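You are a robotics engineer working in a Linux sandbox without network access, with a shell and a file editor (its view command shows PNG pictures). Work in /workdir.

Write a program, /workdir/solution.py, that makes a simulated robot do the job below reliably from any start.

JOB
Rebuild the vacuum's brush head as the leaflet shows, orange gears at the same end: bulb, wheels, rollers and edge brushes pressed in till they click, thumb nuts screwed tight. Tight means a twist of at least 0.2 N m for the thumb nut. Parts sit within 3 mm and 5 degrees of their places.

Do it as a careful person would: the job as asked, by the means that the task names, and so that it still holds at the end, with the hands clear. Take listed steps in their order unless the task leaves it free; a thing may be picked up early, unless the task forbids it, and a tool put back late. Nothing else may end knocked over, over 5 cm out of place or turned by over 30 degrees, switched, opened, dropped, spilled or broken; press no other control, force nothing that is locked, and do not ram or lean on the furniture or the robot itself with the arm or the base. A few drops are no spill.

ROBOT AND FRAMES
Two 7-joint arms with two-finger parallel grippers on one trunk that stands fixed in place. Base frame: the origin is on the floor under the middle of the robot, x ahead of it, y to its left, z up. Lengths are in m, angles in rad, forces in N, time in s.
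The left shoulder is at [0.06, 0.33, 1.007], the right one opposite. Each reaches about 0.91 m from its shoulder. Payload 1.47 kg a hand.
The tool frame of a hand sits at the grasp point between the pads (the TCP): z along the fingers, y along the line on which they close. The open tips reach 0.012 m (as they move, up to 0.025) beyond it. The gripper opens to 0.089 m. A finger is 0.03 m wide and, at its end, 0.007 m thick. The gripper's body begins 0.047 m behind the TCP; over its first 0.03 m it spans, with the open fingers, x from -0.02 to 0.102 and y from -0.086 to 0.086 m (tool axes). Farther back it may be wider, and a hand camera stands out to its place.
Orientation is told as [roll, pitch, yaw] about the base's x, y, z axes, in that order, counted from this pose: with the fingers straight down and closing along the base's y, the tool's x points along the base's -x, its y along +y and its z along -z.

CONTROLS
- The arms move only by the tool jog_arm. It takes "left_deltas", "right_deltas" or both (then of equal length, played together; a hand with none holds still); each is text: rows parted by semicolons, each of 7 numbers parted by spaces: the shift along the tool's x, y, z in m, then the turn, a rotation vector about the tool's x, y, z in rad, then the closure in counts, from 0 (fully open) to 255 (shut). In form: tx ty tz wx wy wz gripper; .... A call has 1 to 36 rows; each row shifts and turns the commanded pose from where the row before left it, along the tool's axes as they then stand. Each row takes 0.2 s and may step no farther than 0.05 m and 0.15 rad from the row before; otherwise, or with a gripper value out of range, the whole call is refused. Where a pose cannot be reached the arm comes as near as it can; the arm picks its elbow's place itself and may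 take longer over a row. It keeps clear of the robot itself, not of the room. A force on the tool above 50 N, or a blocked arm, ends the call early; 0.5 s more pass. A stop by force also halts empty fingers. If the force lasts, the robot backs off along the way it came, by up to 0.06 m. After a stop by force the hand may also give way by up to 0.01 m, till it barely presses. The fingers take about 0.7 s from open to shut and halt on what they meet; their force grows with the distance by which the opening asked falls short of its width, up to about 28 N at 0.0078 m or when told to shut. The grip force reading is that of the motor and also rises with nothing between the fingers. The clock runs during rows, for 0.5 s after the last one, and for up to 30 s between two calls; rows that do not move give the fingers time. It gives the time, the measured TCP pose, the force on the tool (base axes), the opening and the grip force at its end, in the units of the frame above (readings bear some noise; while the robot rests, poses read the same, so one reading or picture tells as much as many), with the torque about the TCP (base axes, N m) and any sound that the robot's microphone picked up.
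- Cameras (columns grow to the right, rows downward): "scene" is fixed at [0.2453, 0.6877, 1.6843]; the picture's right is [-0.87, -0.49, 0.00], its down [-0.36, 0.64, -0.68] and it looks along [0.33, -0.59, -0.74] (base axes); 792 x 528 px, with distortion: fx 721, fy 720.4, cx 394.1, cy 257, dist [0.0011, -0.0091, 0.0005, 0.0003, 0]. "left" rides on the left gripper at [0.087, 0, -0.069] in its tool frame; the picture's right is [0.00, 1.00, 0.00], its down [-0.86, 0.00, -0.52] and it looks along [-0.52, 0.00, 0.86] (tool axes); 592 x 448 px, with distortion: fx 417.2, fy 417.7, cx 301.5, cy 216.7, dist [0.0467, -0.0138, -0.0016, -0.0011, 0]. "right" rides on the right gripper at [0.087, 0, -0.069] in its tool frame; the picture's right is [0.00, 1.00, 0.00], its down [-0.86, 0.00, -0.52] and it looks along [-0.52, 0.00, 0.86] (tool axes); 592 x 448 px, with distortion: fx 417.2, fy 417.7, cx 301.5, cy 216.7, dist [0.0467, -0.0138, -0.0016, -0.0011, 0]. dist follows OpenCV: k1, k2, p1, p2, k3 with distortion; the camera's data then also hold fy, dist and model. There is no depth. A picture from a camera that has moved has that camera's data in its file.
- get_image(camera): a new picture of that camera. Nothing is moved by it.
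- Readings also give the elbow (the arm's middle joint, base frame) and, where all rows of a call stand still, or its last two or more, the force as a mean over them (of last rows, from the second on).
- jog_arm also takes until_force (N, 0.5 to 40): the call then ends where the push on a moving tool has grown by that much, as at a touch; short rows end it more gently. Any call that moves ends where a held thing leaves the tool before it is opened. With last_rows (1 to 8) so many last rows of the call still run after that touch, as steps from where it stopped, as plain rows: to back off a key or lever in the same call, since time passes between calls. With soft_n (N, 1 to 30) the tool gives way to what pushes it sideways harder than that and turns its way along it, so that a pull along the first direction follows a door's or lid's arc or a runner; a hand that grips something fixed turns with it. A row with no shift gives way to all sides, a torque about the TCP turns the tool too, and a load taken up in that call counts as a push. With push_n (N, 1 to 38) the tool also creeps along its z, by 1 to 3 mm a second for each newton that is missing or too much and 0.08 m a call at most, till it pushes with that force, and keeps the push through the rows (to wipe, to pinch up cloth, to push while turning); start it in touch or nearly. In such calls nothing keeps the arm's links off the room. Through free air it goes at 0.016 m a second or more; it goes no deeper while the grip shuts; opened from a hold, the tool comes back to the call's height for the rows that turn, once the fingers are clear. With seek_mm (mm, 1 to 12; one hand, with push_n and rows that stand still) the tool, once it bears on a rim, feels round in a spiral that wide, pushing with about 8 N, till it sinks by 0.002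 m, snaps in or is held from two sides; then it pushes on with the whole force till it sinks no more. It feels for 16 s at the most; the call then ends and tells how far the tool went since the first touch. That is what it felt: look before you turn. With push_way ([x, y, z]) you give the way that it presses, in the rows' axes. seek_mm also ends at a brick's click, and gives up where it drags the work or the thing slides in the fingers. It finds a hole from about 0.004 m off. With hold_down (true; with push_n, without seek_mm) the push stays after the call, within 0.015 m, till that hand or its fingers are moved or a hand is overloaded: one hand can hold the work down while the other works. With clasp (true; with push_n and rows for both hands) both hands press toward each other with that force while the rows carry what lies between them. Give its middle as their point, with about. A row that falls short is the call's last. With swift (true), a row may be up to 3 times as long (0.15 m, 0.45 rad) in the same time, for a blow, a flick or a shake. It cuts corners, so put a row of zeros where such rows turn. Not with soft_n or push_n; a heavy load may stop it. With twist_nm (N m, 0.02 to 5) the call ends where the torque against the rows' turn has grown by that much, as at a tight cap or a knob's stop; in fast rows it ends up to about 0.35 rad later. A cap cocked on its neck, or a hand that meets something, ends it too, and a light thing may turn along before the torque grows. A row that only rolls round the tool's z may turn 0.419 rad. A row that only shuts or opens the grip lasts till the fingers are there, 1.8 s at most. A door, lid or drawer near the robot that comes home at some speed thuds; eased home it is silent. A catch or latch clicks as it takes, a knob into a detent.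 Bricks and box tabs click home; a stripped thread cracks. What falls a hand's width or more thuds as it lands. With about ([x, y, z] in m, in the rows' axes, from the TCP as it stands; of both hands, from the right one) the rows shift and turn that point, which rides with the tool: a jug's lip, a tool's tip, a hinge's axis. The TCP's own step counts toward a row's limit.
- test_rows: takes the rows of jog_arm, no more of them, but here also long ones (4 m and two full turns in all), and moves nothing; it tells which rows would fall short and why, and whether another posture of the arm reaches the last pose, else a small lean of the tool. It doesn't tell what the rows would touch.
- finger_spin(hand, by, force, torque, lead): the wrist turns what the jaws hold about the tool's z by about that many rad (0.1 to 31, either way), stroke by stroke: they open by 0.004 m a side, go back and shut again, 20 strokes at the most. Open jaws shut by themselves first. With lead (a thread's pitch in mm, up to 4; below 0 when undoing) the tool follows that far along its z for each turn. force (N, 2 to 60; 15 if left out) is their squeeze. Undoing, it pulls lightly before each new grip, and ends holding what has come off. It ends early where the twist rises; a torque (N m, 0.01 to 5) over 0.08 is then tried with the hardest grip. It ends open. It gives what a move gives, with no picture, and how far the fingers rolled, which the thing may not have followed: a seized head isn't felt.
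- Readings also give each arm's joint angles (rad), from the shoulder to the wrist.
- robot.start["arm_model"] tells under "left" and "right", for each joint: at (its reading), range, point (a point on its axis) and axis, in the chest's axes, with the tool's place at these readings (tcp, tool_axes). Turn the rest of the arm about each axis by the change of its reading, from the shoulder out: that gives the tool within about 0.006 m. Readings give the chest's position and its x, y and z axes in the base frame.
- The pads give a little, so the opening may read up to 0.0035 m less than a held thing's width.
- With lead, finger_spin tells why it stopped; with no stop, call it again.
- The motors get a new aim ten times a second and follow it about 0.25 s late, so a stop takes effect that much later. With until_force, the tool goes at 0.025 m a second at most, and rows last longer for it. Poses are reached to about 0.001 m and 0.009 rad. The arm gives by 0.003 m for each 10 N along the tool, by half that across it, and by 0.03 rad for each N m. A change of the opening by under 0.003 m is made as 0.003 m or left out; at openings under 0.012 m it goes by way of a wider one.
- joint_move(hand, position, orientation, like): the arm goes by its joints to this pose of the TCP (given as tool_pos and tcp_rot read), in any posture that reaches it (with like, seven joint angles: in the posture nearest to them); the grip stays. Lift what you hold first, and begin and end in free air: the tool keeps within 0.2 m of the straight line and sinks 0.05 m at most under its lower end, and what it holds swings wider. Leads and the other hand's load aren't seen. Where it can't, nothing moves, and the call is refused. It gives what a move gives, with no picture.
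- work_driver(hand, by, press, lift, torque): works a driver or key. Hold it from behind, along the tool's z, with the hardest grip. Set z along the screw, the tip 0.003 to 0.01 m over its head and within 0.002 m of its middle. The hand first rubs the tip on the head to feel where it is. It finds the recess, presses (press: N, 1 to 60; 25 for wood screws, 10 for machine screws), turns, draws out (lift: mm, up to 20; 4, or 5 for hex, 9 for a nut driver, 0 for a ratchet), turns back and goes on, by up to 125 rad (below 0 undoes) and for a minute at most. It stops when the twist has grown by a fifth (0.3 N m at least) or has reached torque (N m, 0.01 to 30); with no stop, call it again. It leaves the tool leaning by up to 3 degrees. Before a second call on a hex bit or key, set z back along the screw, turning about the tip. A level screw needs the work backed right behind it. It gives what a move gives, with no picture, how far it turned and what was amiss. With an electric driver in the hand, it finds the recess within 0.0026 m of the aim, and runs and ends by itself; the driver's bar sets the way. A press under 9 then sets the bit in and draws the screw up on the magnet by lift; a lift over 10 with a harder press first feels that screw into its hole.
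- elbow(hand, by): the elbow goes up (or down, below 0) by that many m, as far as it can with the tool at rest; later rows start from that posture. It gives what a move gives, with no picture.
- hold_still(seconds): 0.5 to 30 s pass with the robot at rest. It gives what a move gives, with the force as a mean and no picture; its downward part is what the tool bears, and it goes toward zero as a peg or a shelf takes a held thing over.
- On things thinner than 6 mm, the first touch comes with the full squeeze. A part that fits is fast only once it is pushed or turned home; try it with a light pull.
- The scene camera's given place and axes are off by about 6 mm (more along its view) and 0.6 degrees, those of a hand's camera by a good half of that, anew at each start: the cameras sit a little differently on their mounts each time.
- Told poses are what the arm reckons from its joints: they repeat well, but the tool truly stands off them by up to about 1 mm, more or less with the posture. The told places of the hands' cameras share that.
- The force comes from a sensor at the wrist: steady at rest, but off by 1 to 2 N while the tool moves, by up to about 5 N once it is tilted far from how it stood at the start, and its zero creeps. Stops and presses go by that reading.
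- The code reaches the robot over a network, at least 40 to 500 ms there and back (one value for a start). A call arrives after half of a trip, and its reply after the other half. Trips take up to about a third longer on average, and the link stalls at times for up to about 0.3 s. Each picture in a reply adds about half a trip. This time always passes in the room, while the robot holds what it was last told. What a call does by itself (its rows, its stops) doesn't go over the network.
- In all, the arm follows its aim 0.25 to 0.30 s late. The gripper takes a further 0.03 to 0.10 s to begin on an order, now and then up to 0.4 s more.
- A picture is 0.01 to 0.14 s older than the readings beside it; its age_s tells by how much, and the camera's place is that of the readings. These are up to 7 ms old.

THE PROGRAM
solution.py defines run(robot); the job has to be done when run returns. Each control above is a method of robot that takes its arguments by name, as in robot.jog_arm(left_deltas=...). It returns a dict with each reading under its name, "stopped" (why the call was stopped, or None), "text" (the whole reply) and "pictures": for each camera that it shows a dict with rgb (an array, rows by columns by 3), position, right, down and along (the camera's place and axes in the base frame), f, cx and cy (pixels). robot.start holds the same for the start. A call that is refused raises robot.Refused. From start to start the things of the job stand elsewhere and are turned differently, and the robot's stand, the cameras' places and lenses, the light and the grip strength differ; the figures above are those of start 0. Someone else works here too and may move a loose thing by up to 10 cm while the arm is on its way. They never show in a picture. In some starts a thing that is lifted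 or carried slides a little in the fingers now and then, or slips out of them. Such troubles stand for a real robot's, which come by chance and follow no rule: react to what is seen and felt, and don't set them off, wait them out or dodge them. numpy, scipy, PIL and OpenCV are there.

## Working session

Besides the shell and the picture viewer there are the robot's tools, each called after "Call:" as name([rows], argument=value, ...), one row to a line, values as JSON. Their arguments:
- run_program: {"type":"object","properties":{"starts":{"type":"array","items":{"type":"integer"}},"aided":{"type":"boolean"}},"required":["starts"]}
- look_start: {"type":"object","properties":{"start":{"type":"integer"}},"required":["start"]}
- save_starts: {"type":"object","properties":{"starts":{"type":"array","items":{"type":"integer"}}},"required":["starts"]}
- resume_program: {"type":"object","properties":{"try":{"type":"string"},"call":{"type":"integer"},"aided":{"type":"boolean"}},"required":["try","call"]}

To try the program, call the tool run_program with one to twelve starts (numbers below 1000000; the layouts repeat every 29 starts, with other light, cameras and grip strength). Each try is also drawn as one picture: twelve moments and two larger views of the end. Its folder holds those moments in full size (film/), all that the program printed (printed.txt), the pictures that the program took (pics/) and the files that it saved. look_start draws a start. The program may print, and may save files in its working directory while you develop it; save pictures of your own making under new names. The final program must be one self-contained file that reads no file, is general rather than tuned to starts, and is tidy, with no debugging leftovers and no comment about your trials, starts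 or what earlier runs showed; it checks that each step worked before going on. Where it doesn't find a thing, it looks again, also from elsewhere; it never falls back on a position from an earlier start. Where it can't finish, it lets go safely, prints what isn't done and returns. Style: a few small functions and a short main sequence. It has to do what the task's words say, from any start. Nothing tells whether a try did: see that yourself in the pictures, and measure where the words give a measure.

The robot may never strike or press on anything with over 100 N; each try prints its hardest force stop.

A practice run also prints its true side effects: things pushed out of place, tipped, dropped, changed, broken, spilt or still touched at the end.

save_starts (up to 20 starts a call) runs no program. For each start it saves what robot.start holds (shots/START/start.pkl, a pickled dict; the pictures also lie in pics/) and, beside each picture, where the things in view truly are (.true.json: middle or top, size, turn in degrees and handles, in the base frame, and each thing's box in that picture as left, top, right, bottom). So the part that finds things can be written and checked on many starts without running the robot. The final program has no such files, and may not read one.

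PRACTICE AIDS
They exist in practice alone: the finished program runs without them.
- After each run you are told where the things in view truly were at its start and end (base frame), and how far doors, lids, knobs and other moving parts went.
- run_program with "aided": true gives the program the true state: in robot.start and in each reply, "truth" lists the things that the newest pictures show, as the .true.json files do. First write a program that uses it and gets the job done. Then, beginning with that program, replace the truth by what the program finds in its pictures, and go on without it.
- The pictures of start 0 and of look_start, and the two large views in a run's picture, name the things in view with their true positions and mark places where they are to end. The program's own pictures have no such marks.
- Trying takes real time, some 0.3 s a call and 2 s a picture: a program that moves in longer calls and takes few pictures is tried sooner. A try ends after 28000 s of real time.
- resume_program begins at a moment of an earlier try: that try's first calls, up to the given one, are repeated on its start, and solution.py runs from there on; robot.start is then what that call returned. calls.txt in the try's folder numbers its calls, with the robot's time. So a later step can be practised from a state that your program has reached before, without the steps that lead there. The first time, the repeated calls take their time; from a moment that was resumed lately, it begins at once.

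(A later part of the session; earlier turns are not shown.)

```bash
cd /workdir; cat src/e_bench.py src/f_drag.py
```

```text
# ---------------------------------------------------------------- finding things

def levelled(pose):
    """A pose set flat on the table."""
    return shift(*pose[:2, 3], TABLE) @ turn(z=yaw_of(pose))


def ground_of(frame):
    """The shell, tray or loose thing that a frame rides on."""
    while frame.base.base is not None:
        frame = frame.base
    return frame


def viewpoint(target, distance, yaw, lean=(0, 0)):
    """The hand pose from which the camera has the target in the free part of its picture."""
    pose = hand_pose([0, 0, 0], yaw, lean)
    return shift(*target - carry(pose @ MOUNT, unit(np.array([0, -0.1, 1])) * distance)) @ pose


def table_end(view, start, way):
    """Where the table ends, going that way from a point on it: at the first sharp, straight change of tone."""
    way, size = np.array(way), np.array(view.tones.shape[1::-1])
    points = np.r_[start, TABLE] + np.arange(0, 0.14, 0.002)[:, None] * way
    strips = [view.pixels(point + np.linspace(-0.15, 0.15, 31)[:, None] * np.cross(way, [0, 0, 1])) for point in points]
    tones = sample(view.tones, np.array(strips).clip(0, size - 1))
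    change = np.median(np.linalg.norm(tones[3:] - tones[:-3], axis=2), axis=1)
    return points[(change > 0.6 * change.max()).argmax() + 2] @ np.abs(way)


def attitudes(part, step):
    """The ways, about a step apart, in which a part may lean or lie, save those in which it would stand tall.

    The plate is too wide to turn over as it falls.
    """
    alike, kept = part.alike[:, :3, :3], []
    for roll, pitch in itertools.product(np.arange(0, 2 * np.pi, step), np.linspace(-np.pi / 2, np.pi / 2, 2 * int(np.pi / 2 / step) + 3)):
        pose = turn(y=pitch) @ turn(x=roll)
        up = pose[2, :3]
        possible = np.ptp(part.shape.skin @ up) < 0.095 and (up[2] > 0 or part.name != "sole plate")
        if possible and all((alike @ up @ other[2, :3]).max() < np.cos(0.7 * step) for other in kept):
            kept.append(pose)
    return kept


class Bench:
    """The arms, and what is known of the things on the table."""

    def __init__(self, robot):
        self.arms = Arm(robot, "left"), Arm(robot, "right")
        self.table = Frame(local=shift(z=TABLE))
        self.shell = Thing("shell", SHELL, self.table)
        self.trays = Thing("drive tray", DRIVE_TRAY, self.table), Thing("sole tray", SOLE_TRAY, self.table)
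        self.parts = parts_in_order(self.shell, *self.trays)
        self.plate = next(part for part in self.parts if part.name == "sole plate")
        self.known, self.edge, self.sides = [], None, None       # edge and sides: the table's front, right and left ends

    def fixtures(self, thing):
        """A thing with the parts that are held fast on it."""
        fast = [part for part in self.parts if not part.loose and thing in (part.base, part.base.base) and part is not thing]
        return [thing] + [each for part in fast for each in self.fixtures(part)]

    def others(self, thing):
        return [other for other in self.known if not other.rides_on(thing)]

    def free_arms(self):
        return [arm for arm in self.arms if not any(part.base is arm for part in self.parts)]

    def take_turn(self, arm):
        """Get the other arm out of the way of this one."""
        for other in self.arms:
            if other is not arm:
                other.park()

    def floor_at(self, part):
        """What a loose part would lie on where it is, and how far above that one's origin."""
        floors = [(tray, 0.0123 if part is self.plate else 0.004) for tray in self.trays] + [(self.shell, 0.0042), (self.plate, 0.003)]
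        return [(self.table, 0), *[(base, height) for base, height in floors if base is not part and base in self.known
                                   and (np.abs(inv(base.pose) @ part.pose)[:2, 3] < base.shape.high[:2]).all()]][-1]

    def bed(self, thing, eye):
        """Move a loose part along the line of sight from that pose, till it lies on what is under it."""
        for _ in range(3 * thing.loose):
            base, height = self.floor_at(thing)
            sight = (thing.pose - eye)[:3, 3]
            over = carry(inv(base.pose) @ thing.pose, thing.shape.skin)[:, 2].min() - height
            thing.put(shift(*sight * -over / sight[2]) @ thing.pose, base)

    def vacant(self, points):
        """Which of the points lie outside all known parts."""
        free = np.ones(len(points), bool)
        for part in set(self.parts) & set(self.known):
            local = carry(inv(part.pose), points)
            near = part.shape.near(local, 0.003)
            free[near] &= part.shape.distance(local[near]) > 0.003
        return free

    def has_room(self, thing):
        """Whether a part, where it is thought to be, stays out of the other parts."""
        parts = [other for other in self.others(thing) if other in self.parts and not thing.rides_on(other)]
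        return thing not in self.parts or (gap(thing.shape, thing.pose, parts, -0.004) > -0.004 and all(
            other.shape.distance(carry(inv(other.pose), [thing.pose[:3, 3]])) > 0.001 for other in parts))

    def match(self, view, thing, starts, span, sweep):
        """Put a thing where it best fits a picture, near one of these poses; tell the support."""
        shown, results = self.fixtures(thing), [(0, thing.pose, thing.base)]
        scene, cell = list({*self.known, *shown}), np.clip(min(span, thing.shape.radius) / 25, 0.0015, 0.006)
        for start in starts:
            thing.put(start, thing.base)
            self.bed(thing, raised(start, 1))
            count = 3 if span < 0.03 else 5 if cell > 0.003 else 12
            for pose in [thing.pose] * (span < 0.03) + glide(view, thing, shown, span, sweep, cell, count):
                thing.put(pose, thing.base)
                self.bed(thing, view.camera)
                if span > 0.03 and self.has_room(thing):
                    thing.put(glide(view, thing, shown, 1.4 * cell, min(sweep, 0.06), 0.0015, 1)[0], thing.base)
                if self.has_room(thing):
                    fit([view], shown, scene, {thing: (3, 3, 0.4, 0.5, 0.5, 2) if thing in self.parts else (3, 3, 1, 0.15, 0.15, 2)})
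                    results.append((support(view, shown, scene) * view.credit(thing), thing.pose, thing.base))
        score, pose, base = best(results)
        thing.put(pose, base)
        return score

    def sees(self, view, thing, starts, span, sweep, least):
        """Whether a thing is matched with that much support; if not, its pose stays as it was."""
        before = thing.pose, thing.base
        if self.match(view, thing, starts, span, sweep) > least:
            thing.put(min((thing.pose @ same for same in thing.turns), key=lambda pose: apart(pose, before[0])[1]), thing.base)
            return True
        thing.put(*before)
        return False

    def spot(self, view, thing, point, span):
        """Search a picture round a point for a thing, lying or standing in any turn."""
        yaw, sweep = yaw_of(thing.pose @ at(yaw=90)) - np.pi / 2, np.pi / 2 * (thing.name != "thumb nut")
        rests = [shift(*point[:2], TABLE) @ turn(z=yaw + side) @ rest for rest in thing.rests for side in {0, 2 * sweep}]
        return self.sees(view, thing, rests, span, sweep, thing.sure)

    def overview(self, arm, y):
        self.take_turn(arm)
        arm.travel(hand_pose([0.62, y, TABLE + 0.43], np.pi, (0, -0.58)), opening=0.089)
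        return arm.look()

    def find(self, thing, views=()):
        """Search the whole table for a thing: in the given overviews, then in new ones."""
        last = thing.pose[1, 3]
        stands = sorted([(arm, arm.sign * y) for arm in self.free_arms() for y in (0.05, 0.25, 0.45)], key=lambda stand: abs(stand[1] - last))
        for view in itertools.chain(views, (self.overview(*stand) for stand in stands)):
            view.blot_out(self.others(thing))
            if self.spot(view, thing, (0.68, view.camera[1, 3]), 0.25):
                self.known = [other for other in self.known if other not in self.fixtures(thing)] + self.fixtures(thing)
                return
        raise Trouble(f"the {thing.name} is nowhere to be seen")

    def follow(self, view, thing):
        """Correct the pose of the shell or a tray from a picture that should show it; tell whether it did."""
        return (self.sees(view, thing, [levelled(thing.pose)], 0.012, 0.06, 0.8 * thing.sure)
                or self.spot(view, thing, thing.pose[:2, 3], 0.13))

    def confirm(self, view, part):
        """Whether a picture shows a part about where it is thought to be; if so, its pose is corrected."""
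        start, results = part.pose, []
        for pose in [start] + glide(view, part, [part], 0.012, 0.03, 0.0015, 3):
            part.put(pose, part.base)
            fit([view], [part], self.known, {part: (2, 2, 0.4, 0.5, 0.5, 2)})
            results.append((support(view, [part], self.known, strict=False) - 25 * apart(part.pose, start)[0], part.pose))
        score, pose = best(results)
        part.put(pose if score > 0.27 else start, part.base)
        return score > 0.27

    def locate(self, view, part):
        """Correct a resting part's pose from a picture that should show it."""
        ground, before = ground_of(part), part.pose
        if ground is not part:
            self.follow(view, ground)
        if self.spot(view, part, part.pose[:2, 3], 0.015) if part.loose else self.confirm(view, part):
            return
        if ground is not part:
            self.find(ground)
        if apart(part.pose, before)[0] < 0.01:
            self.lose(part)
            raise Trouble(f"the {part.name} is not where it was")

    def lose(self, part):
        part.put(part.pose, self.table)
        part.loose = False
        self.known.remove(part)

    def try_pose(self, views, part, pose):
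        """Fit a lost part to some views, beginning at that pose; gives the support and the fitted pose."""
        scene = self.known + [part]
        part.put(pose, self.table)
        for _ in range(2):
            fit(views, [part], scene, {part: (3, 3, 3, 6, 6, 6)})
        floor, height = self.floor_at(part)
        sunk = floor.pose[2, 3] + height - part.points[:, 2].min()
        score = np.mean(np.sort([support(view, [part], scene) for view in views])[-2:]) * np.mean([view.credit(part) for view in views])
        borne = part.pose[0, 3] > self.edge and (sunk > -0.005 or gap(part.shape, part.pose, self.known, 0.004) < 0.004)
        return score * (borne and sunk < 0.005 and self.has_room(part)), raised(part.pose, sunk * (sunk > -0.002))

    def close_in(self, views, part, pose, cell):
        """The likeliest pose of a part within a cell or so of this one, in place and in turn."""
        near = [nudge(pose, 0.8 * cell / part.shape.radius * np.r_[0, 0, 0, way]) for way in itertools.product((0, -1, 1), repeat=3)]
        return search(views, part, [part], near, [1.3 * cell] * 3, cell / 2, 1)[0]

    def rummage(self, views, part, point, span, likely):
        """Search some views round a point for a part, in the likely poses and in any other; gives the best support and pose."""
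        cell = np.clip(part.shape.radius / 9, 0.003, 0.012)
        step, results = 2 * cell / part.shape.radius, [(0, shift(*point))]
        results += [self.try_pose(views, part, pose) for pose in likely if np.abs(pose[:2, 3] - point[:2]).max() < span]
        if best(results)[0] > 0.5:
            return best(results)
        for view in views:
            view.blot_out(self.known)
        poses = [pose for attitude in attitudes(part, step) for pose in swept(shift(*point) @ attitude, np.pi, step)[1:]]
        for pose in search(views, part, [part], poses, (span, span, min(span, 0.036)), cell, 16, self.vacant):
            for scale in 0.5 ** np.arange(1 + (cell > 0.005)):
                pose = self.close_in(views, part, pose, scale * cell)
            results.append(self.try_pose(views, part, pose))
        pose = best(results)[1]
        twins = [at(x, yaw=yaw) for x in (-11, -6, 0, 6, 11) for yaw in (0, 180)] + [at(z=z) @ turn(x=np.pi) for z in (-3, 0, 3)]
        return best(results + [self.try_pose(views, part, pose @ twin) for twin in twins])

    def hunt(self, part):
        """Search for a lost part: first round where it was, then all over the table; at last a poorer likeness will do."""
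        (right, left), likely = self.sides, [part.pose, part.seat.pose, (part.plan.source if part.plan else part).pose]
        last = part.pose[:2, 3].clip([self.edge + 0.06, right], [0.78, left - 0.05])
        grid = itertools.product((self.edge + 0.09, 0.78), np.linspace(right + 0.05, left - 0.1, 6))
        points = [(*point, TABLE + 0.038) for point in sorted([last, *grid], key=lambda point: np.linalg.norm(point - last))]

        @functools.cache
        def look(point, distance, span, scale=1):
            views = list(self.circle(self.arms[int(point[1] < 0)], point, distance, scale=scale))
            return self.rummage(views, part, point, span, likely) if views else (0, None)

        for least, point in itertools.product((0.36, 0.24), points):
            score, pose = look(point, 0.3, 0.12)
            if score > 0.8 * least:
                score, pose = look(tuple(pose[:3, 3]), 0.16 + part.shape.radius, 0.012, part.scale)
                if score > least:
                    part.put(max(pose @ part.alike, key=lambda pose: pose[2, 2] - abs(pose[2, 1])), self.table)
                    part.put(part.pose, self.floor_at(part)[0])
                    return self.known.append(part)
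        raise Trouble(f"the {part.name} is nowhere to be seen")

    def survey(self):
        """Find everything, and learn how the cameras sit."""
        for arm in self.arms:
            arm.settle(arm.home)
        left, right = [[self.overview(arm, arm.sign * y) for y in (0.33, 0.05)] for arm in self.arms]
        self.find(self.shell, [left[1], right[1]])
        for arm in self.arms[::-1]:
            if not self.calibrate(arm):
                self.find(self.shell)
                self.calibrate(arm)
        self.find(self.trays[0], left + right)
        self.find(self.trays[1], right + left)
        for part in self.parts:
            if part.loose:
                self.find(part, right)
        drive, sole = (tray.pose[:2, 3] for tray in self.trays)
        front = min(drive[0], sole[0]) - 0.175
        self.edge = sorted(table_end(view, (front, view.camera[1, 3]), (-1, 0, 0)) for view in left + right)[2]
        self.sides = table_end(right[0], sole - [0, 0.18], (0, -1, 0)), table_end(left[0], drive + [0, 0.18], (0, 1, 0))

    def circle(self, arm, point, distance, swings=(0, -1.3, 1.3), leans=(0, 0, 0), scale=1):
        """Views of a point from several sides: the hand is turned by each swing, and leant outward at least that much."""
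        self.take_turn(arm)
        bearing = arm.bearing(shift(*point))
        for swing, least in zip(swings, leans):
            poses = [viewpoint(point, distance, bearing + np.pi + swing, lean * np.array([np.sin(bearing), -np.cos(bearing)]))
                     for lean in np.arange(least, 1, 0.1)]
            for pose in itertools.islice(filter(arm.reaches, poses), 1):
                arm.travel(pose, opening=0.089)
                yield arm.look(scale)

    def calibrate(self, arm):
        """Learn how the camera sits on the hand, from looks at the shell with the hand turned and leant."""
        shell = self.shell
        views = list(self.circle(arm, carry(shell.pose, [0, 0, 0.02]), 0.25, (-1.7, -0.85, 0, 0.85, 1.7), (0, 0.4, 0, 0.4, 0)))

        def matched(view):
            return self.match(view, shell, [levelled(shell.pose)], 0.018, 0.06)

        def merit(mount):
            arm.mount.local = mount
            return matched(views[1]) + matched(views[3])

        arm.mount.local = max((MOUNT @ at(z=out) for out in range(-12, 13, 4)), key=merit)
        for _ in range(2):
            places = [shell.pose[:3, 3] for view in views if matched(view) is not None]
            errors = np.vstack([np.c_[np.eye(3), view.tool[:3, :3]] for view in views] + [10 * np.eye(6)[2]])
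            place, offset = np.linalg.lstsq(errors, np.r_[np.concatenate(places), 10 * TABLE], rcond=None)[0].reshape(2, 3)
            arm.mount.local = shift(*-offset) @ arm.mount.local
            shell.put(levelled(shift(*place) @ turn(z=yaw_of(shell.pose))), self.table)
            fit(views, [shell], self.known, {shell: (5, 5, 0, 0, 0, 3), arm.mount: (5, 5, 5, 1, 1, 1)}, (5, 4, 3, 2.5, 2, 2, 2))
        return min(support(view, [shell], self.known) for view in views) > 0.47

    def clearance(self, pose, opening, things):
        """How near a hand in that pose comes to the table or to these things."""
        shape = hand_shape(round(opening / MM))
        height = carry(pose, shape.skin)[:, 2].min() - TABLE
        return height if height < 0 else min(gap(shape, pose, things), height)


# ---------------------------------------------------------------- sliding the shell and the trays within reach

FACING = -np.pi / 2          # the yaw at which the shell and the trays are worked on


def hold_of(grip, flip=0, tilt=0):
    """The hand's pose in the frame of the part that it grips."""
    closing = (at(yaw=90), turn(), turn(x=np.pi / 2))[grip.axis] @ at(yaw=flip)
    return at(*grip.spot) @ closing @ turn(y=np.radians(tilt)) @ shift(z=grip.tips * MM + tip_reach(grip.width * MM)) @ DOWN


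def handles(bench, thing):
    """Grasps on a thing's walls, in its own frame."""
    x, y = np.array([0.1385, 0.0935] if thing is bench.shell else thing.shape.high[:2] - 0.0015)
    tips = 0.03 if thing is bench.shell else 0.0055
    spots = [(s * x, along * y, 90) for s in (-1, 1) for along in (-0.72, -0.3, 0.2, 0.6)]
    spots += [(along * x, s * y, 0) for s in (-1, 1) for along in (-0.7, -0.35, 0, 0.35, 0.7)]
    grasps = [shift(x, y, tips + tip_reach(0)) @ at(yaw=yaw + flip) @ DOWN for x, y, yaw in spots for flip in (0, 180)]
    if bench.plate.base is thing is bench.shell:
        return [bench.plate.local @ hold_of(bench.plate.grips[0], flip) for flip in (0, 180)]
    return [grasp for grasp in grasps if thing.shape.distance(carry(grasp, [[0, 0, tip_reach(0) - 0.001]])) < 0]


def route(start, *goals):
    """Poses on the table in short steps from start through the goals."""
    poses = [start]
    for goal in goals:
        last = poses[-1]
        way, angle = (goal - last)[:3, 3], wrap(yaw_of(goal) - yaw_of(last))
        count = int(max(np.linalg.norm(way) / 0.03, abs(angle) / 0.25)) + 1
        poses += [nudge(last, np.r_[way, 0, 0, angle] * k / count) for k in range(1, count + 1)]
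    return poses


def best_pull(bench, thing, grasps, poses):
    """The arm and the handle that take a thing farthest along these poses, and how many of them.

    The fingers keep off the worktop that adjoins the table on the left.
    """
    pulls = []
    for handle in grasps:
        hands = list(itertools.takewhile(lambda hand: hand[1, 3] < bench.sides[1] - 0.03, np.array(poses) @ handle))
        room = bench.clearance(thing.pose @ handle, 0.018, [other for other in bench.known if other is not thing])
        if room > 0.001 and bench.clearance(raised(thing.pose @ handle, 0.003), 0.018, [thing]) > 0.003:
            for arm in bench.free_arms():
                count = len(list(itertools.takewhile(arm.reaches, hands)))
                if count > 1 and arm.reaches(raised(hands[0], 0.11), raised(hands[count - 1], 0.11)):
                    lever = abs(np.cross(poses[0][:3, :3] @ handle[:3, 3], unit((poses[count - 1] - poses[0])[:3, 3]))[2])
                    effort = lever + np.linalg.norm(hands[0][:3, 3] - arm.shoulder) + 0.02 * abs(arm.posture(hands[0])[6])
                    pulls.append((count - effort, arm, handle, count))
    if not pulls:
        raise Trouble(f"no hand can get hold of the {thing.name}")
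    return best(pulls)[1:]


def pull(arm, thing, handle, poses):
    """Take a thing by a handle and draw it through these poses; tell whether the fingers got down to the handle."""
    grasp = levelled(thing.pose) @ handle
    arm.move(raised(grasp, 0.06), raised(grasp, 0.035), opening=0.018)
    down = arm.move(grasp, until_force=5)
    if down:
        arm.move(opening=0)
        arm.move(*[pose @ handle for pose in poses], pace=0.016, until_force=20)
        thing.put(arm.pose @ inv(handle), thing.base)
        arm.move(opening=0.018)
    arm.rise(0.03, pace=0.01)
    arm.rise(0.08)
    arm.move(opening=0.06)
    return down


def slide(bench, thing, goal, via=None):
    """Slide the shell or a tray over the table to a pose, holding it by a wall, in as many pulls as it takes."""
    grasps = handles(bench, thing)
    for _ in range(7):
        if (apart(thing.pose, goal) < [0.009, 0.09]).all():
            return
        start = levelled(thing.pose)
        poses = route(start, *([via(start)] if via else []), goal)
        arm, handle, count = best_pull(bench, thing, grasps, poses)
        bench.take_turn(arm)
        arm.travel(raised(start @ handle, 0.11), opening=0.06)
        if not bench.follow(arm.look(), thing):
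            bench.find(thing)
        elif apart(thing.pose, start)[0] < 0.025:
            if not pull(arm, thing, handle, poses[1:count]):
                grasps = [grasp for grasp in grasps if apart(grasp, handle)[0] > 0.01] or grasps
            if not bench.follow(arm.look(), thing):
                bench.find(thing)
    raise Trouble(f"the {thing.name} would not slide into place")


def facing(x, y):
    return shift(x, y, TABLE) @ turn(z=FACING)


def bring_trays(bench, room):
    """Slide the trays within reach, and apart to make room for the shell."""
    (drive, sole), plate, (right, left) = bench.trays, bench.plate, bench.sides
    slide(bench, drive, facing(0.63, min(max(drive.pose[1, 3], 0.365 + room), left - 0.136)))
    x = min(sole.pose[0, 3], 0.735 - plate.local[1, 3] * (plate.base is sole))
    slide(bench, sole, facing(x, max(min(sole.pose[1, 3], -0.385 - room), right + 0.08)))


def bring_shell(bench, inset, y):
    """Slide the shell to the table's front."""
    goal = facing(max(bench.edge + inset, 0.58), y)

    def room_to_turn(start):
        if apart(start, goal)[1] < 0.5:
            return start
        return shift(min(start[0, 3], bench.edge + 0.14), np.clip(start[1, 3], -0.04, 0.04), TABLE) @ turn(z=yaw_of(start))

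    slide(bench, bench.shell, goal, room_to_turn)
```

```bash
cd /workdir; sed -n 1,270p src/g_parts.py
```

```text
# ---------------------------------------------------------------- planning a part's move

LOOK = 0.075                 # how far over a grasp or a seat the hand stops to look

SEAT_TILTS = 0, 10, -10, 20, -20, 30, 40, -30, -40
ANY_TILT = sorted(range(-180, 180, 10), key=abs)

# grasp is the hand's pose in the part's frame, placed the part's in the site's; the openings are to take it and to let it go.
Plan = namedtuple("Plan", "arm grip grasp source site placed openings")
Body = namedtuple("Body", "shape pose")


def in_air(site):
    return site.pose[2, 3] > HOVER


def hands_at(part, site, hold):
    """For each turn that leaves a part the same, how awkward a hold is at a site, and the hand's pose; the handiest first."""
    def awkwardness(hand):
        misses = sum((np.abs(hand - miss) < [0.2, 0.2, 0.2, 0.008]).all() for miss in part.misses)
        return 1.2 * np.linalg.norm(lean_of(hand)) + 2 * abs(hand[2, 1]) + 0.4 * misses

    hands = [(site.pose @ same @ hold, same) for same in part.alike]
    return sorted([(awkwardness(hand), hand, same) for hand, same in hands if hand[2, 2] < (0.1 if in_air(site) else -0.4)],
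                  key=lambda option: option[0])


def best_stance(bench, arm, part, site, hold, width, obstacles=()):
    """The best way for a hand to hold a part at a site: its merit, the part's turn and the opening."""
    stances, outward = [], (site.pose - ground_of(site).pose)[:3, 3] * [1, 1, 0]
    bodies = [Body(part.shape, site.pose), *obstacles, *bench.others(part)]
    for awkward, hand, same in hands_at(part, site, hold):
        if stances and best(stances)[0] > 0.3 - awkward:
            break
        if in_air(site) and hand[2, 2] > -0.9 and hand[:2, 2] @ [0.5, -arm.sign] < 0.4:       # each hand keeps to its own side
            continue
        for margin in 0.008, 0.004, 0.0025:
            room = bench.clearance(raised(hand, 0.002), width + 2 * margin, bodies)
            if room > 0.001:
                angles = arm.posture(hand)
                if angles is None or not arm.reaches(raised(hand, max(LOOK, HOVER - hand[2, 3]))):
                    break
                cramp = 200 * (0.004 - min(room, margin, 0.004)) - 10 * margin
                strain = 0.05 * abs(angles[6]) + max(0.9 - angles[3], 0) + 3 * max(0.6 - abs(angles[5]), 0)
                stances.append((-awkward - cramp - strain - 1.5 * outward @ hand[:3, 0], same, width + 2 * margin))
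                if room > 0.0039:
                    break
    return best(stances)


def holds_between(part, source, site, grips, tilts):
    """The different holds that might serve at both ends of a move, each with the most merit that it can have; the best first."""
    seen, holds = np.zeros((0, 4, 4)), []
    for grip, tilt, flip in itertools.product(grips, tilts, (0, 180)):
        hold = hold_of(grip, flip, tilt)
        if not (np.abs(seen - hold) < 0.001).all((1, 2)).any():
            seen, ends = np.r_[seen, part.alike @ hold], [hands_at(part, end, hold) for end in (source, site)]
            if all(ends):
                holds.append((-0.3 * (part.grips + [grip]).index(grip) - ends[0][0][0] - ends[1][0][0], grip, hold))
    return sorted(holds, key=lambda hold: -hold[0])


def plan_move(bench, part, source, sites, grips, tilts, arms, obstacles=()):
    """The best way to take a part from a source to one of the sites, if there is any."""
    chosen = -np.inf, None
    for (most, grip, hold), arm in itertools.product(holds_between(part, source, sites[0], grips, tilts) if sites else [], arms):
        if chosen[0] > most + 0.1:
            break
        take = best_stance(bench, arm, part, source, hold, grip.width * MM, obstacles)
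        for site in sites if take else []:
            give = best_stance(bench, arm, part, site, hold, grip.width * MM)
            if give:
                merit = take[0] + give[0] - 0.3 * (part.grips + [grip]).index(grip)
                plan = Plan(arm, grip, take[1] @ hold, source, site, give[1] @ inv(take[1]), (take[2], give[2]))
                if merit > chosen[0]:
                    if in_air(site) and not relay(bench, part, plan):
                        break
                    chosen = merit + 0.5 * (site is not part.seat), plan
    return chosen[1]


def spare_sites(bench, part, attitudes):
    """Free places on the table or a tray where a part may be set down: for each attitude, the two roomiest near each arm."""
    cell, (right, left), sites = 0.005, bench.sides, []
    grid = np.mgrid[bench.edge + 0.015:0.86:cell, right + 0.03:left - 0.03:cell].transpose(1, 2, 0)
    clutter = np.vstack([other.points[:, :2] for other in bench.others(part)] + [grid[0], grid[:, 0], grid[:, -1]])
    room = KDTree(clutter).query(grid)[0].clip(0, 0.045)
    for attitude in attitudes:
        skin = carry(attitude, part.shape.skin)
        least = np.min([np.roll(room, -cells, (0, 1)) for cells in np.unique(np.rint(skin[:, :2] / cell).astype(int), axis=0)], axis=0)
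        for arm in bench.arms:
            far, spots = np.linalg.norm(grid - arm.shoulder[:2], axis=2), []
            free = (least > 0.008) & (far < 0.685)
            for spot in grid[free][np.argsort((0.05 * far - least)[free])]:
                if len(spots) < 2 and all(np.linalg.norm(spot - other) > 0.08 for other in spots):
                    floor, height = bench.floor_at(Frame(local=shift(*spot, TABLE)))
                    if floor not in (bench.shell, bench.plate):
                        pose = shift(*spot, floor.pose[2, 3] + height - skin[:, 2].min()) @ attitude
                        sites.append(Frame(floor, inv(floor.pose) @ pose, loose=attitude[2, 2] > 0.9))
                        spots.append(spot)
    return sorted(sites, key=lambda site: round(apart(site.pose, part.pose)[0], 1))


def relay(bench, part, first):
    """How the other hand takes a part that the first one holds out to it, and brings it to its seat."""
    source = Frame(bench.table, first.site.local @ first.placed)
    giver = Body(hand_shape(round(first.grip.width) + 4), source.pose @ first.grasp)
    takers = [arm for arm in bench.arms if arm is not first.arm]
    return plan_move(bench, part, source, [part.seat], part.grips, SEAT_TILTS[:5], takers, [giver])


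def next_move(bench, part):
    """Take a part to its seat; or else upright to a free place or to the other hand; or else to lie on a free place."""
    source, yaws = Frame(part.base, part.local), [at(yaw=yaw) for yaw in (0, 45, -45, 90, -90, 135, -135, 180)]
    lying = turn(y=-np.pi / 2) if part.pose[2, 2] < -0.7 else turn(z=np.pi - np.arctan2(*part.pose[1::-1, 2])) @ attitude_of(part.pose)
    meetings = [Frame(bench.table, shift(bench.edge + 0.05, 0, 0.19) @ yaw) for yaw in yaws]

    def onto(attitudes):
        return plan_move(bench, part, source, spare_sites(bench, part, attitudes), part.grips + part.odd_grips, ANY_TILT, bench.arms)

    return (plan_move(bench, part, source, [part.seat], part.grips, SEAT_TILTS, bench.arms)
            or (onto([yaw @ stand for yaw in yaws for stand in part.stands]) if part.stands
                else plan_move(bench, part, source, meetings, part.odd_grips, ANY_TILT, bench.arms))
            or onto([yaw @ lying for yaw in yaws[:3]]))


# ---------------------------------------------------------------- picking and placing

def vantage(grasp):
    return raised(backed(grasp, LOOK - 0.025), 0.025)


def tease_out(bench, part):
    """Drag a part towards more open floor, with the shut finger tips on top of it."""
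    arm, points, others, drags = bench.arms[int(part.pose[1, 3] < 0)], part.points, bench.others(part), []
    clutter = np.vstack([other.points for other in others])
    clutter = KDTree(clutter[clutter[:, 2] > points[:, 2].min() + 0.003, :2])
    top = np.r_[part.pose[:2, 3], points[:, 2].max() + tip_reach(0)]
    for angle, yaw in itertools.product(np.arange(12) * np.pi / 6, np.arange(8) * np.pi / 4):
        way, hand = 0.03 * np.array([np.cos(angle), np.sin(angle), 0]), hand_pose(top, yaw)
        room = sum(clutter.query((points + share * way)[:, :2])[0].clip(0, 0.02).mean() for share in (0.5, 1))
        drags.append((room + min(bench.clearance(pose, 0, others) for pose in (hand, shift(*way) @ hand)) - 0.1 * way[0], hand, way))
    for _, hand, way in sorted(drags, key=lambda drag: -drag[0]):
        if arm.reaches(raised(hand, LOOK), hand, shift(*way) @ hand):
            bench.take_turn(arm)
            arm.travel(raised(hand, 0.01), opening=0)
            arm.move(raised(hand, -0.025), until_force=3)
            arm.push(4, *arm.between(arm.pose, shift(*way) @ arm.pose, 0.003))
            arm.rise(0.03, pace=0.01)
            break
    bench.lose(part)


def approach(bench, part):
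    """Plan a part's move and bring the hand over it, till a picture from there shows it where it was expected."""
    for _ in range(5):
        plan, expected = next_move(bench, part), part.pose
        if not plan:
            tease_out(bench, part)
            raise Trouble(f"no hand can grip the {part.name} where it lies")
        bench.take_turn(plan.arm)
        plan.arm.travel(vantage(expected @ plan.grasp), opening=0.06)
        bench.locate(plan.arm.look(part.scale), part)
        if (apart(part.pose, expected) < [0.006, 0.15]).all() and apart(plan.arm.pose, vantage(expected @ plan.grasp))[0] < 0.01:
            return plan
    bench.lose(part)
    raise Trouble(f"the {part.name} is never where it was last seen")


def take_hold(part, plan):
    """Shut the fingers on a part; tell whether they have it."""
    arm, grasp, ideal = plan.arm, part.pose @ plan.grasp, inv(plan.grasp)
    arm.move(backed(grasp, 0.035), opening=plan.openings[0])
    if arm.move(grasp, until_force=5) or apart(arm.pose, grasp)[0] < 0.003:
        arm.move(opening=0)
        if arm.holds(plan.grip.width * MM):
            part.plan, part.base, part.local = plan, arm, shift(*(inv(arm.pose) @ part.pose - ideal)[:3, 3] * [1, 0, 1]) @ ideal
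            return True
        arm.move(opening=plan.openings[0])
    arm.move(backed(arm.pose, 0.035), pace=0.006)
    part.misses.append(grasp)
    return False


def pick(bench, part):
    if not take_hold(part, approach(bench, part)):
        bench.lose(part)
        raise Trouble(f"the fingers did not get hold of the {part.name}")
    part.base.rise(0.025, pace=0.006)
    feel(part)


def feel(part):
    if not part.base.holds(part.plan.grip.width * MM):
        raise Trouble(f"the {part.name} slipped out of the fingers")


def held_pose(part, lift=0):
    """Where the hand has to be for the part in it to be that far over its site."""
    return raised(part.plan.site.pose @ part.plan.placed @ inv(part.local), lift)


def height_of(part):
    return (part.pose - part.plan.site.pose)[2, 3]


def hand_over(bench, part):
    """Hold a part out upright, for the other hand to take it from above."""
    first, giver = part.plan, part.base
    second = relay(bench, part, first)
    if not second:
        return lay_aside(bench, part)
    bench.take_turn(giver)
    giver.rise(max(HOVER + 0.05 - giver.pose[2, 3], 0), pace=0.03)
    giver.settle(second.source.pose @ first.grasp)
    second.arm.travel(vantage(part.pose @ second.grasp), opening=second.openings[0])
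    giver.move()
    feel(part)
    if not take_hold(part, second):
        raise Trouble(f"the other hand did not get hold of the {part.name}")
    giver.move(opening=first.openings[1])
    giver.move(backed(giver.aim, 0.06), pace=0.01)


def line_up(bench, part):
    """Bring a held part just over its site, by sight."""
    arm, site, ground = part.base, part.plan.site, ground_of(part.plan.site)
    for _ in range(4):
        over = held_pose(part, LOOK)
        if not arm.reaches(over):
            raise Trouble(f"the place for the {part.name} is out of reach")
        bench.take_turn(arm)
        arm.travel(over)
        feel(part)
        if ground is not site and not bench.follow(arm.look(), ground):
            bench.find(ground)
        elif apart(over, held_pose(part, LOOK))[0] < 0.015:
            break
    entry = next(lift for lift in np.arange(0, 1, 0.002) if gap(part.shape, raised(site.pose, lift), bench.others(part), 0.003) > 0.003)
    arm.move(held_pose(part, entry + 0.004), until_force=6)
    if ground is not site:
        fit([arm.look()], bench.fixtures(ground), bench.known, {ground: (1, 1, 0.3, 0.1, 0.1, 0.4)})
    arm.move(held_pose(part, entry), until_force=6)


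def lower(part):
    """Lower a held part straight down till it bears; tell how far over its site it stays."""
    part.base.move(raised(part.base.aim, -height_of(part) - 0.005), pace=0.002, until_force=4)
    feel(part)
    return height_of(part)


def rub(part, reach):
    """Rub a held part lightly round on what it bears on, so that it drops into an opening nearby."""
    start, swing = part.base.pose, 0.7 * reach / max(part.shape.radius, 0.05)
    part.base.push(4, *[nudge(start, size * np.array([reach * np.cos(0.8 * k), reach * np.sin(0.8 * k), 0, 0, 0, swing * np.sin(0.5 * k)]))
                        for k, size in enumerate(np.r_[np.linspace(0.4, 1, 23), 0])])
    part.base.ease()


def insert(bench, part):
    """Get a held part down into its seat, and tell whether it went; if not, lift it off again."""
    arm, clicks = part.base, part.base.clicks
    bottom = 0.0055 * (part.name == "thumb nut")
    slack = 0.011 if part is bench.plate else 0.0045 if part.clicks or bottom else 0.003
    line_up(bench, part)
    for reach, tolerance in (0, 0.003), (0.002, 0.003), (0.003, 0.003), (0.004, slack):
        if reach:
```

```bash
cd /workdir; sed -n 271,520p src/g_parts.py
```

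```text
            rub(part, reach)
        if lower(part) < bottom + tolerance or arm.clicks > clicks:
            return True
    arm.rise(0.03, pace=0.005)
    return False


def let_go(part):
    plan = part.plan
    part.put(plan.site.pose @ plan.placed, plan.site.base)
    part.loose = plan.site.loose
    plan.arm.move(opening=plan.openings[1])
    plan.arm.move(backed(plan.arm.pose, 0.026), pace=0.005)


def set_down(bench, part):
    """Put a held part on a spare site; unless it stands there, it has to be found anew."""
    line_up(bench, part)
    lower(part)
    let_go(part)
    if not part.loose:
        bench.lose(part)


def divert(bench, part):
    """Make a free place the site of a held part; tell whether there is one."""
    arm, hold = part.base, inv(part.local)
    upright = turn(*-lean_of(arm.pose)) @ attitude_of(part.pose)
    for site in spare_sites(bench, part, [at(yaw=yaw) @ upright for yaw in (0, 45, -45, 90, -90)]):
        if arm.reaches(site.pose @ hold, raised(site.pose @ hold, 0.11)) and bench.clearance(site.pose @ hold, 0.06, bench.others(part)) > 0:
            site.loose = False
            part.plan = part.plan._replace(site=site, placed=np.eye(4), openings=[part.plan.grip.width * MM + 0.016] * 2)
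            return True
    return False


def lay_aside(bench, part):
    """Set a held part down on a free place, or else where it came from, to be found and taken anew."""
    if not divert(bench, part) and not in_air(part.plan.source):
        part.plan = part.plan._replace(site=part.plan.source, placed=np.eye(4), openings=part.plan.openings[::-1])
    set_down(bench, part)


def gauge(bench, part):
    """Touch a free place with a held part, to learn how far it has slid down in the fingers."""
    plan = part.plan
    if divert(bench, part):
        line_up(bench, part)
        part.put(raised(part.pose, -lower(part)), plan.arm)
        plan.arm.rise(0.02, pace=0.01)
        part.plan = plan


# ---------------------------------------------------------------- making parts fast

def press(part):
    """Press on a part with the shut fingers, harder and harder, till it clicks."""
    arm, clicks = part.plan.arm, part.plan.arm.clicks
    over = raised(part.pose @ part.plan.grasp, 0.026)
    arm.move(over, opening=0)
    arm.move(raised(over, -0.03), pace=0.003, until_force=4)
    for newtons in 15, 24, 32, 38, 42, 45, 47, 48, 48:
        if newtons <= 38:
            arm.push(newtons, shift(*(over - arm.pose)[:2, 3], 0) @ arm.pose, soft_n=1)
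        else:
            arm.rise(min(np.linalg.norm(arm.read("wrist_force")) - newtons, 0) / 1800, pace=0.001)
        if arm.clicks > clicks:
            break
    arm.ease()
    arm.move(raised(over, 0.01), pace=0.01)


def screw(arm):
    """Run a nut down its stud; tell whether it came tight. One that binds in the first turns is undone again."""
    rolled = 0
    for _ in range(5):
        arm.note(arm.robot.finger_spin(hand=arm.side, by=31, force=25, torque=0.3, lead=1.0))
        rolled += arm.reply.get("fingers rolled", 0)
        if arm.reply["stopped"]:
            break
    tight = "torque asked" in (arm.reply["stopped"] or "")
    if tight and rolled < 20:
        arm.note(arm.robot.finger_spin(hand=arm.side, by=-31, force=40, lead=-1.0))
    arm.aim = arm.pose
    return tight and rolled >= 20


def seat_views(bench, part):
    """Views of a part's seat from several sides, with the shell's pose corrected by them."""
    shell = bench.shell
    for _ in range(3):
        expected = shell.pose
        views = list(bench.circle(part.plan.arm, part.seat.pose[:3, 3], 0.17 + part.shape.radius, scale=part.scale))
        if not (views and bench.follow(views[-1], shell)):
            bench.find(shell)
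        elif apart(shell.pose, expected)[0] < 0.015:
            fit(views, bench.fixtures(shell), bench.known, {shell: (1, 1, 0.3, 0.1, 0.1, 0.4)})
            return views
    raise Trouble("the shell is never where it was last seen")


def inspect(bench, part, tolerance):
    """Make sure that no point of a part stands out of its seated place by more than that."""
    views, seated = seat_views(bench, part), part.seat.local @ part.plan.placed
    pose = part.seat.base.pose @ seated

    def sits(pose):
        pose = raised(pose, max((part.seat.pose - pose)[2, 3], 0))          # nothing lies deeper than its seat
        return part.shape.distance(carry(inv(part.seat.pose) @ pose, part.shape.skin)).max() < tolerance

    bench.lose(part)
    fits = [bench.try_pose(views, part, start) for start in (pose, bench.close_in(views, part, pose, 0.004))]
    score, pose = max(fits, key=lambda found: found[0] + 0.06 * sits(found[1]))
    part.put(pose, bench.shell)
    if score > (0.25 if sits(pose) else 0.45):
        bench.known.append(part)
    else:
        bench.hunt(part)
    if not sits(part.pose):
        raise Trouble(f"the {part.name} does not sit in its seat")
    part.base, part.local = part.seat.base, seated


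def coax(bench, part):
    """Insert a held part that may sit otherwise in the fingers than was thought: lower, or a little to either side."""
    gauge(bench, part)
    for aside in 0, 0.0035, -0.007:
        part.local = shift(x=aside) @ part.local
        if insert(bench, part):
            return True
    return False


def fasten(bench, part):
    """Put a held part into its seat and press or screw it home; tell whether it is as fast as it should be."""
    arm, clicks, nut = part.base, part.base.clicks, part.name == "thumb nut"
    if not (insert(bench, part) or coax(bench, part)):
        lay_aside(bench, part)
        raise Trouble(f"the {part.name} would not go into its seat")
    tight = nut and screw(arm)
    let_go(part)
    for _ in range(3 * part.clicks):
        if arm.clicks == clicks:
            inspect(bench, part, 0.006)
            press(part)
    if tight or arm.clicks > clicks:
        return True
    inspect(bench, part, 0.004)
    return not (nut or part.clicks)


# ---------------------------------------------------------------- the job

def arrange(bench, part):
    """Slide the trays and the shell to where one arm reaches both this part and its seat, leaving room round a stray part."""
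    inset = 0.083 if part.name in ("sole plate", "thumb nut") else 0.097
    y = 0.06 if part in bench.parts[:bench.parts.index(bench.plate)] else -0.07
    stray = part.base is bench.table and not part.loose and part.pose[0, 3] < bench.edge + 0.24
    if stray:
        low, high = part.points[:, 1].min() - 0.19, part.points[:, 1].max() + 0.19
        y = np.clip(min(y, low) if part.pose[1, 3] > bench.shell.pose[1, 3] else max(y, high), -0.07, 0.07)
    before = [thing.pose for thing in (bench.shell, *bench.trays)]
    bring_trays(bench, 0.035 * stray)
    bring_shell(bench, inset, y)
    slid = any(apart(thing.pose, pose)[0] > 0.005 for thing, pose in zip((bench.shell, *bench.trays), before))
    if slid and part.plan and part.base not in bench.arms:       # out of its holder, it may have toppled or rolled
        bench.lose(part)
        bench.hunt(part)


def regroup(bench, part):
    """After a mishap, note whether the part is still held, and lift the hands clear."""
    if part.base in bench.arms and not part.base.holds(part.plan.grip.width * MM):
        bench.lose(part)
    for arm in bench.arms:
        if arm.closure == 255 and part.base is not arm:
            arm.move(opening=min(arm.read("gripper_width") + 0.008, 0.089))
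        if arm.pose[2, 3] < HOVER - 0.01:
            arm.rise(0.03, pace=0.006)
            arm.rise(max(HOVER - arm.pose[2, 3], 0))


def install(bench, part):
    """Take a part to its seat and tell whether it is fast there; after a mishap, go on from where things then are."""
    mishaps = []
    for _ in range(14):
        if part not in bench.known:
            bench.hunt(part)
        try:
            arrange(bench, part)
            if part.base not in bench.arms:
                pick(bench, part)
            if part.plan.site is part.seat:
                return fasten(bench, part)
            (hand_over if in_air(part.plan.site) else set_down)(bench, part)
        except Trouble as trouble:
            print(f"Mishap: {trouble}.")
            regroup(bench, part)
            mishaps.append(str(trouble))
            if mishaps.count(str(trouble)) == 5:
                break
    if part.base in bench.arms:
        lay_aside(bench, part)
    raise Trouble(f"the {part.name} could not be fitted")


def put_trays_back(bench, places):
    """Slide the shell to the middle between the trays' own places, and the trays onto those."""
    inner_edges = [carry(place, tray.shape.skin)[:, 1] for tray, place in zip(bench.trays, places)]
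    bring_shell(bench, 0.13, (inner_edges[0].min() + inner_edges[1].max()) / 2)
    for tray, place in zip(bench.trays, places):
        slide(bench, tray, place)


def withdraw(arm):
    """Put down what is still held on whatever lies under it, and lift the hand clear."""
    if arm.closure == 255:
        arm.move(raised(arm.pose, TABLE - arm.pose[2, 3]), pace=0.005, until_force=4)
        arm.move(opening=min(arm.read("gripper_width") + 0.008, 0.089))
    arm.rise(max(HOVER + 0.05 - arm.pose[2, 3], 0), pace=0.02)


def run(robot):
    bench = Bench(robot)
    todo = {part: f"make the {part.name} fast in its seat" for part in bench.parts} | {bench.trays: "put the trays back"}
    try:
        bench.survey()
        places = [levelled(tray.pose) for tray in bench.trays]
        for part in bench.parts:
            if install(bench, part):
                del todo[part]
        put_trays_back(bench, places)
        del todo[bench.trays]
    except (Trouble, robot.Refused) as trouble:
        print(f"Stopped: {trouble}.")
    for arm in bench.arms:
        withdraw(arm)
    print(f"Not done: {', '.join(todo.values())}." if todo else "The brush head is rebuilt.")
```

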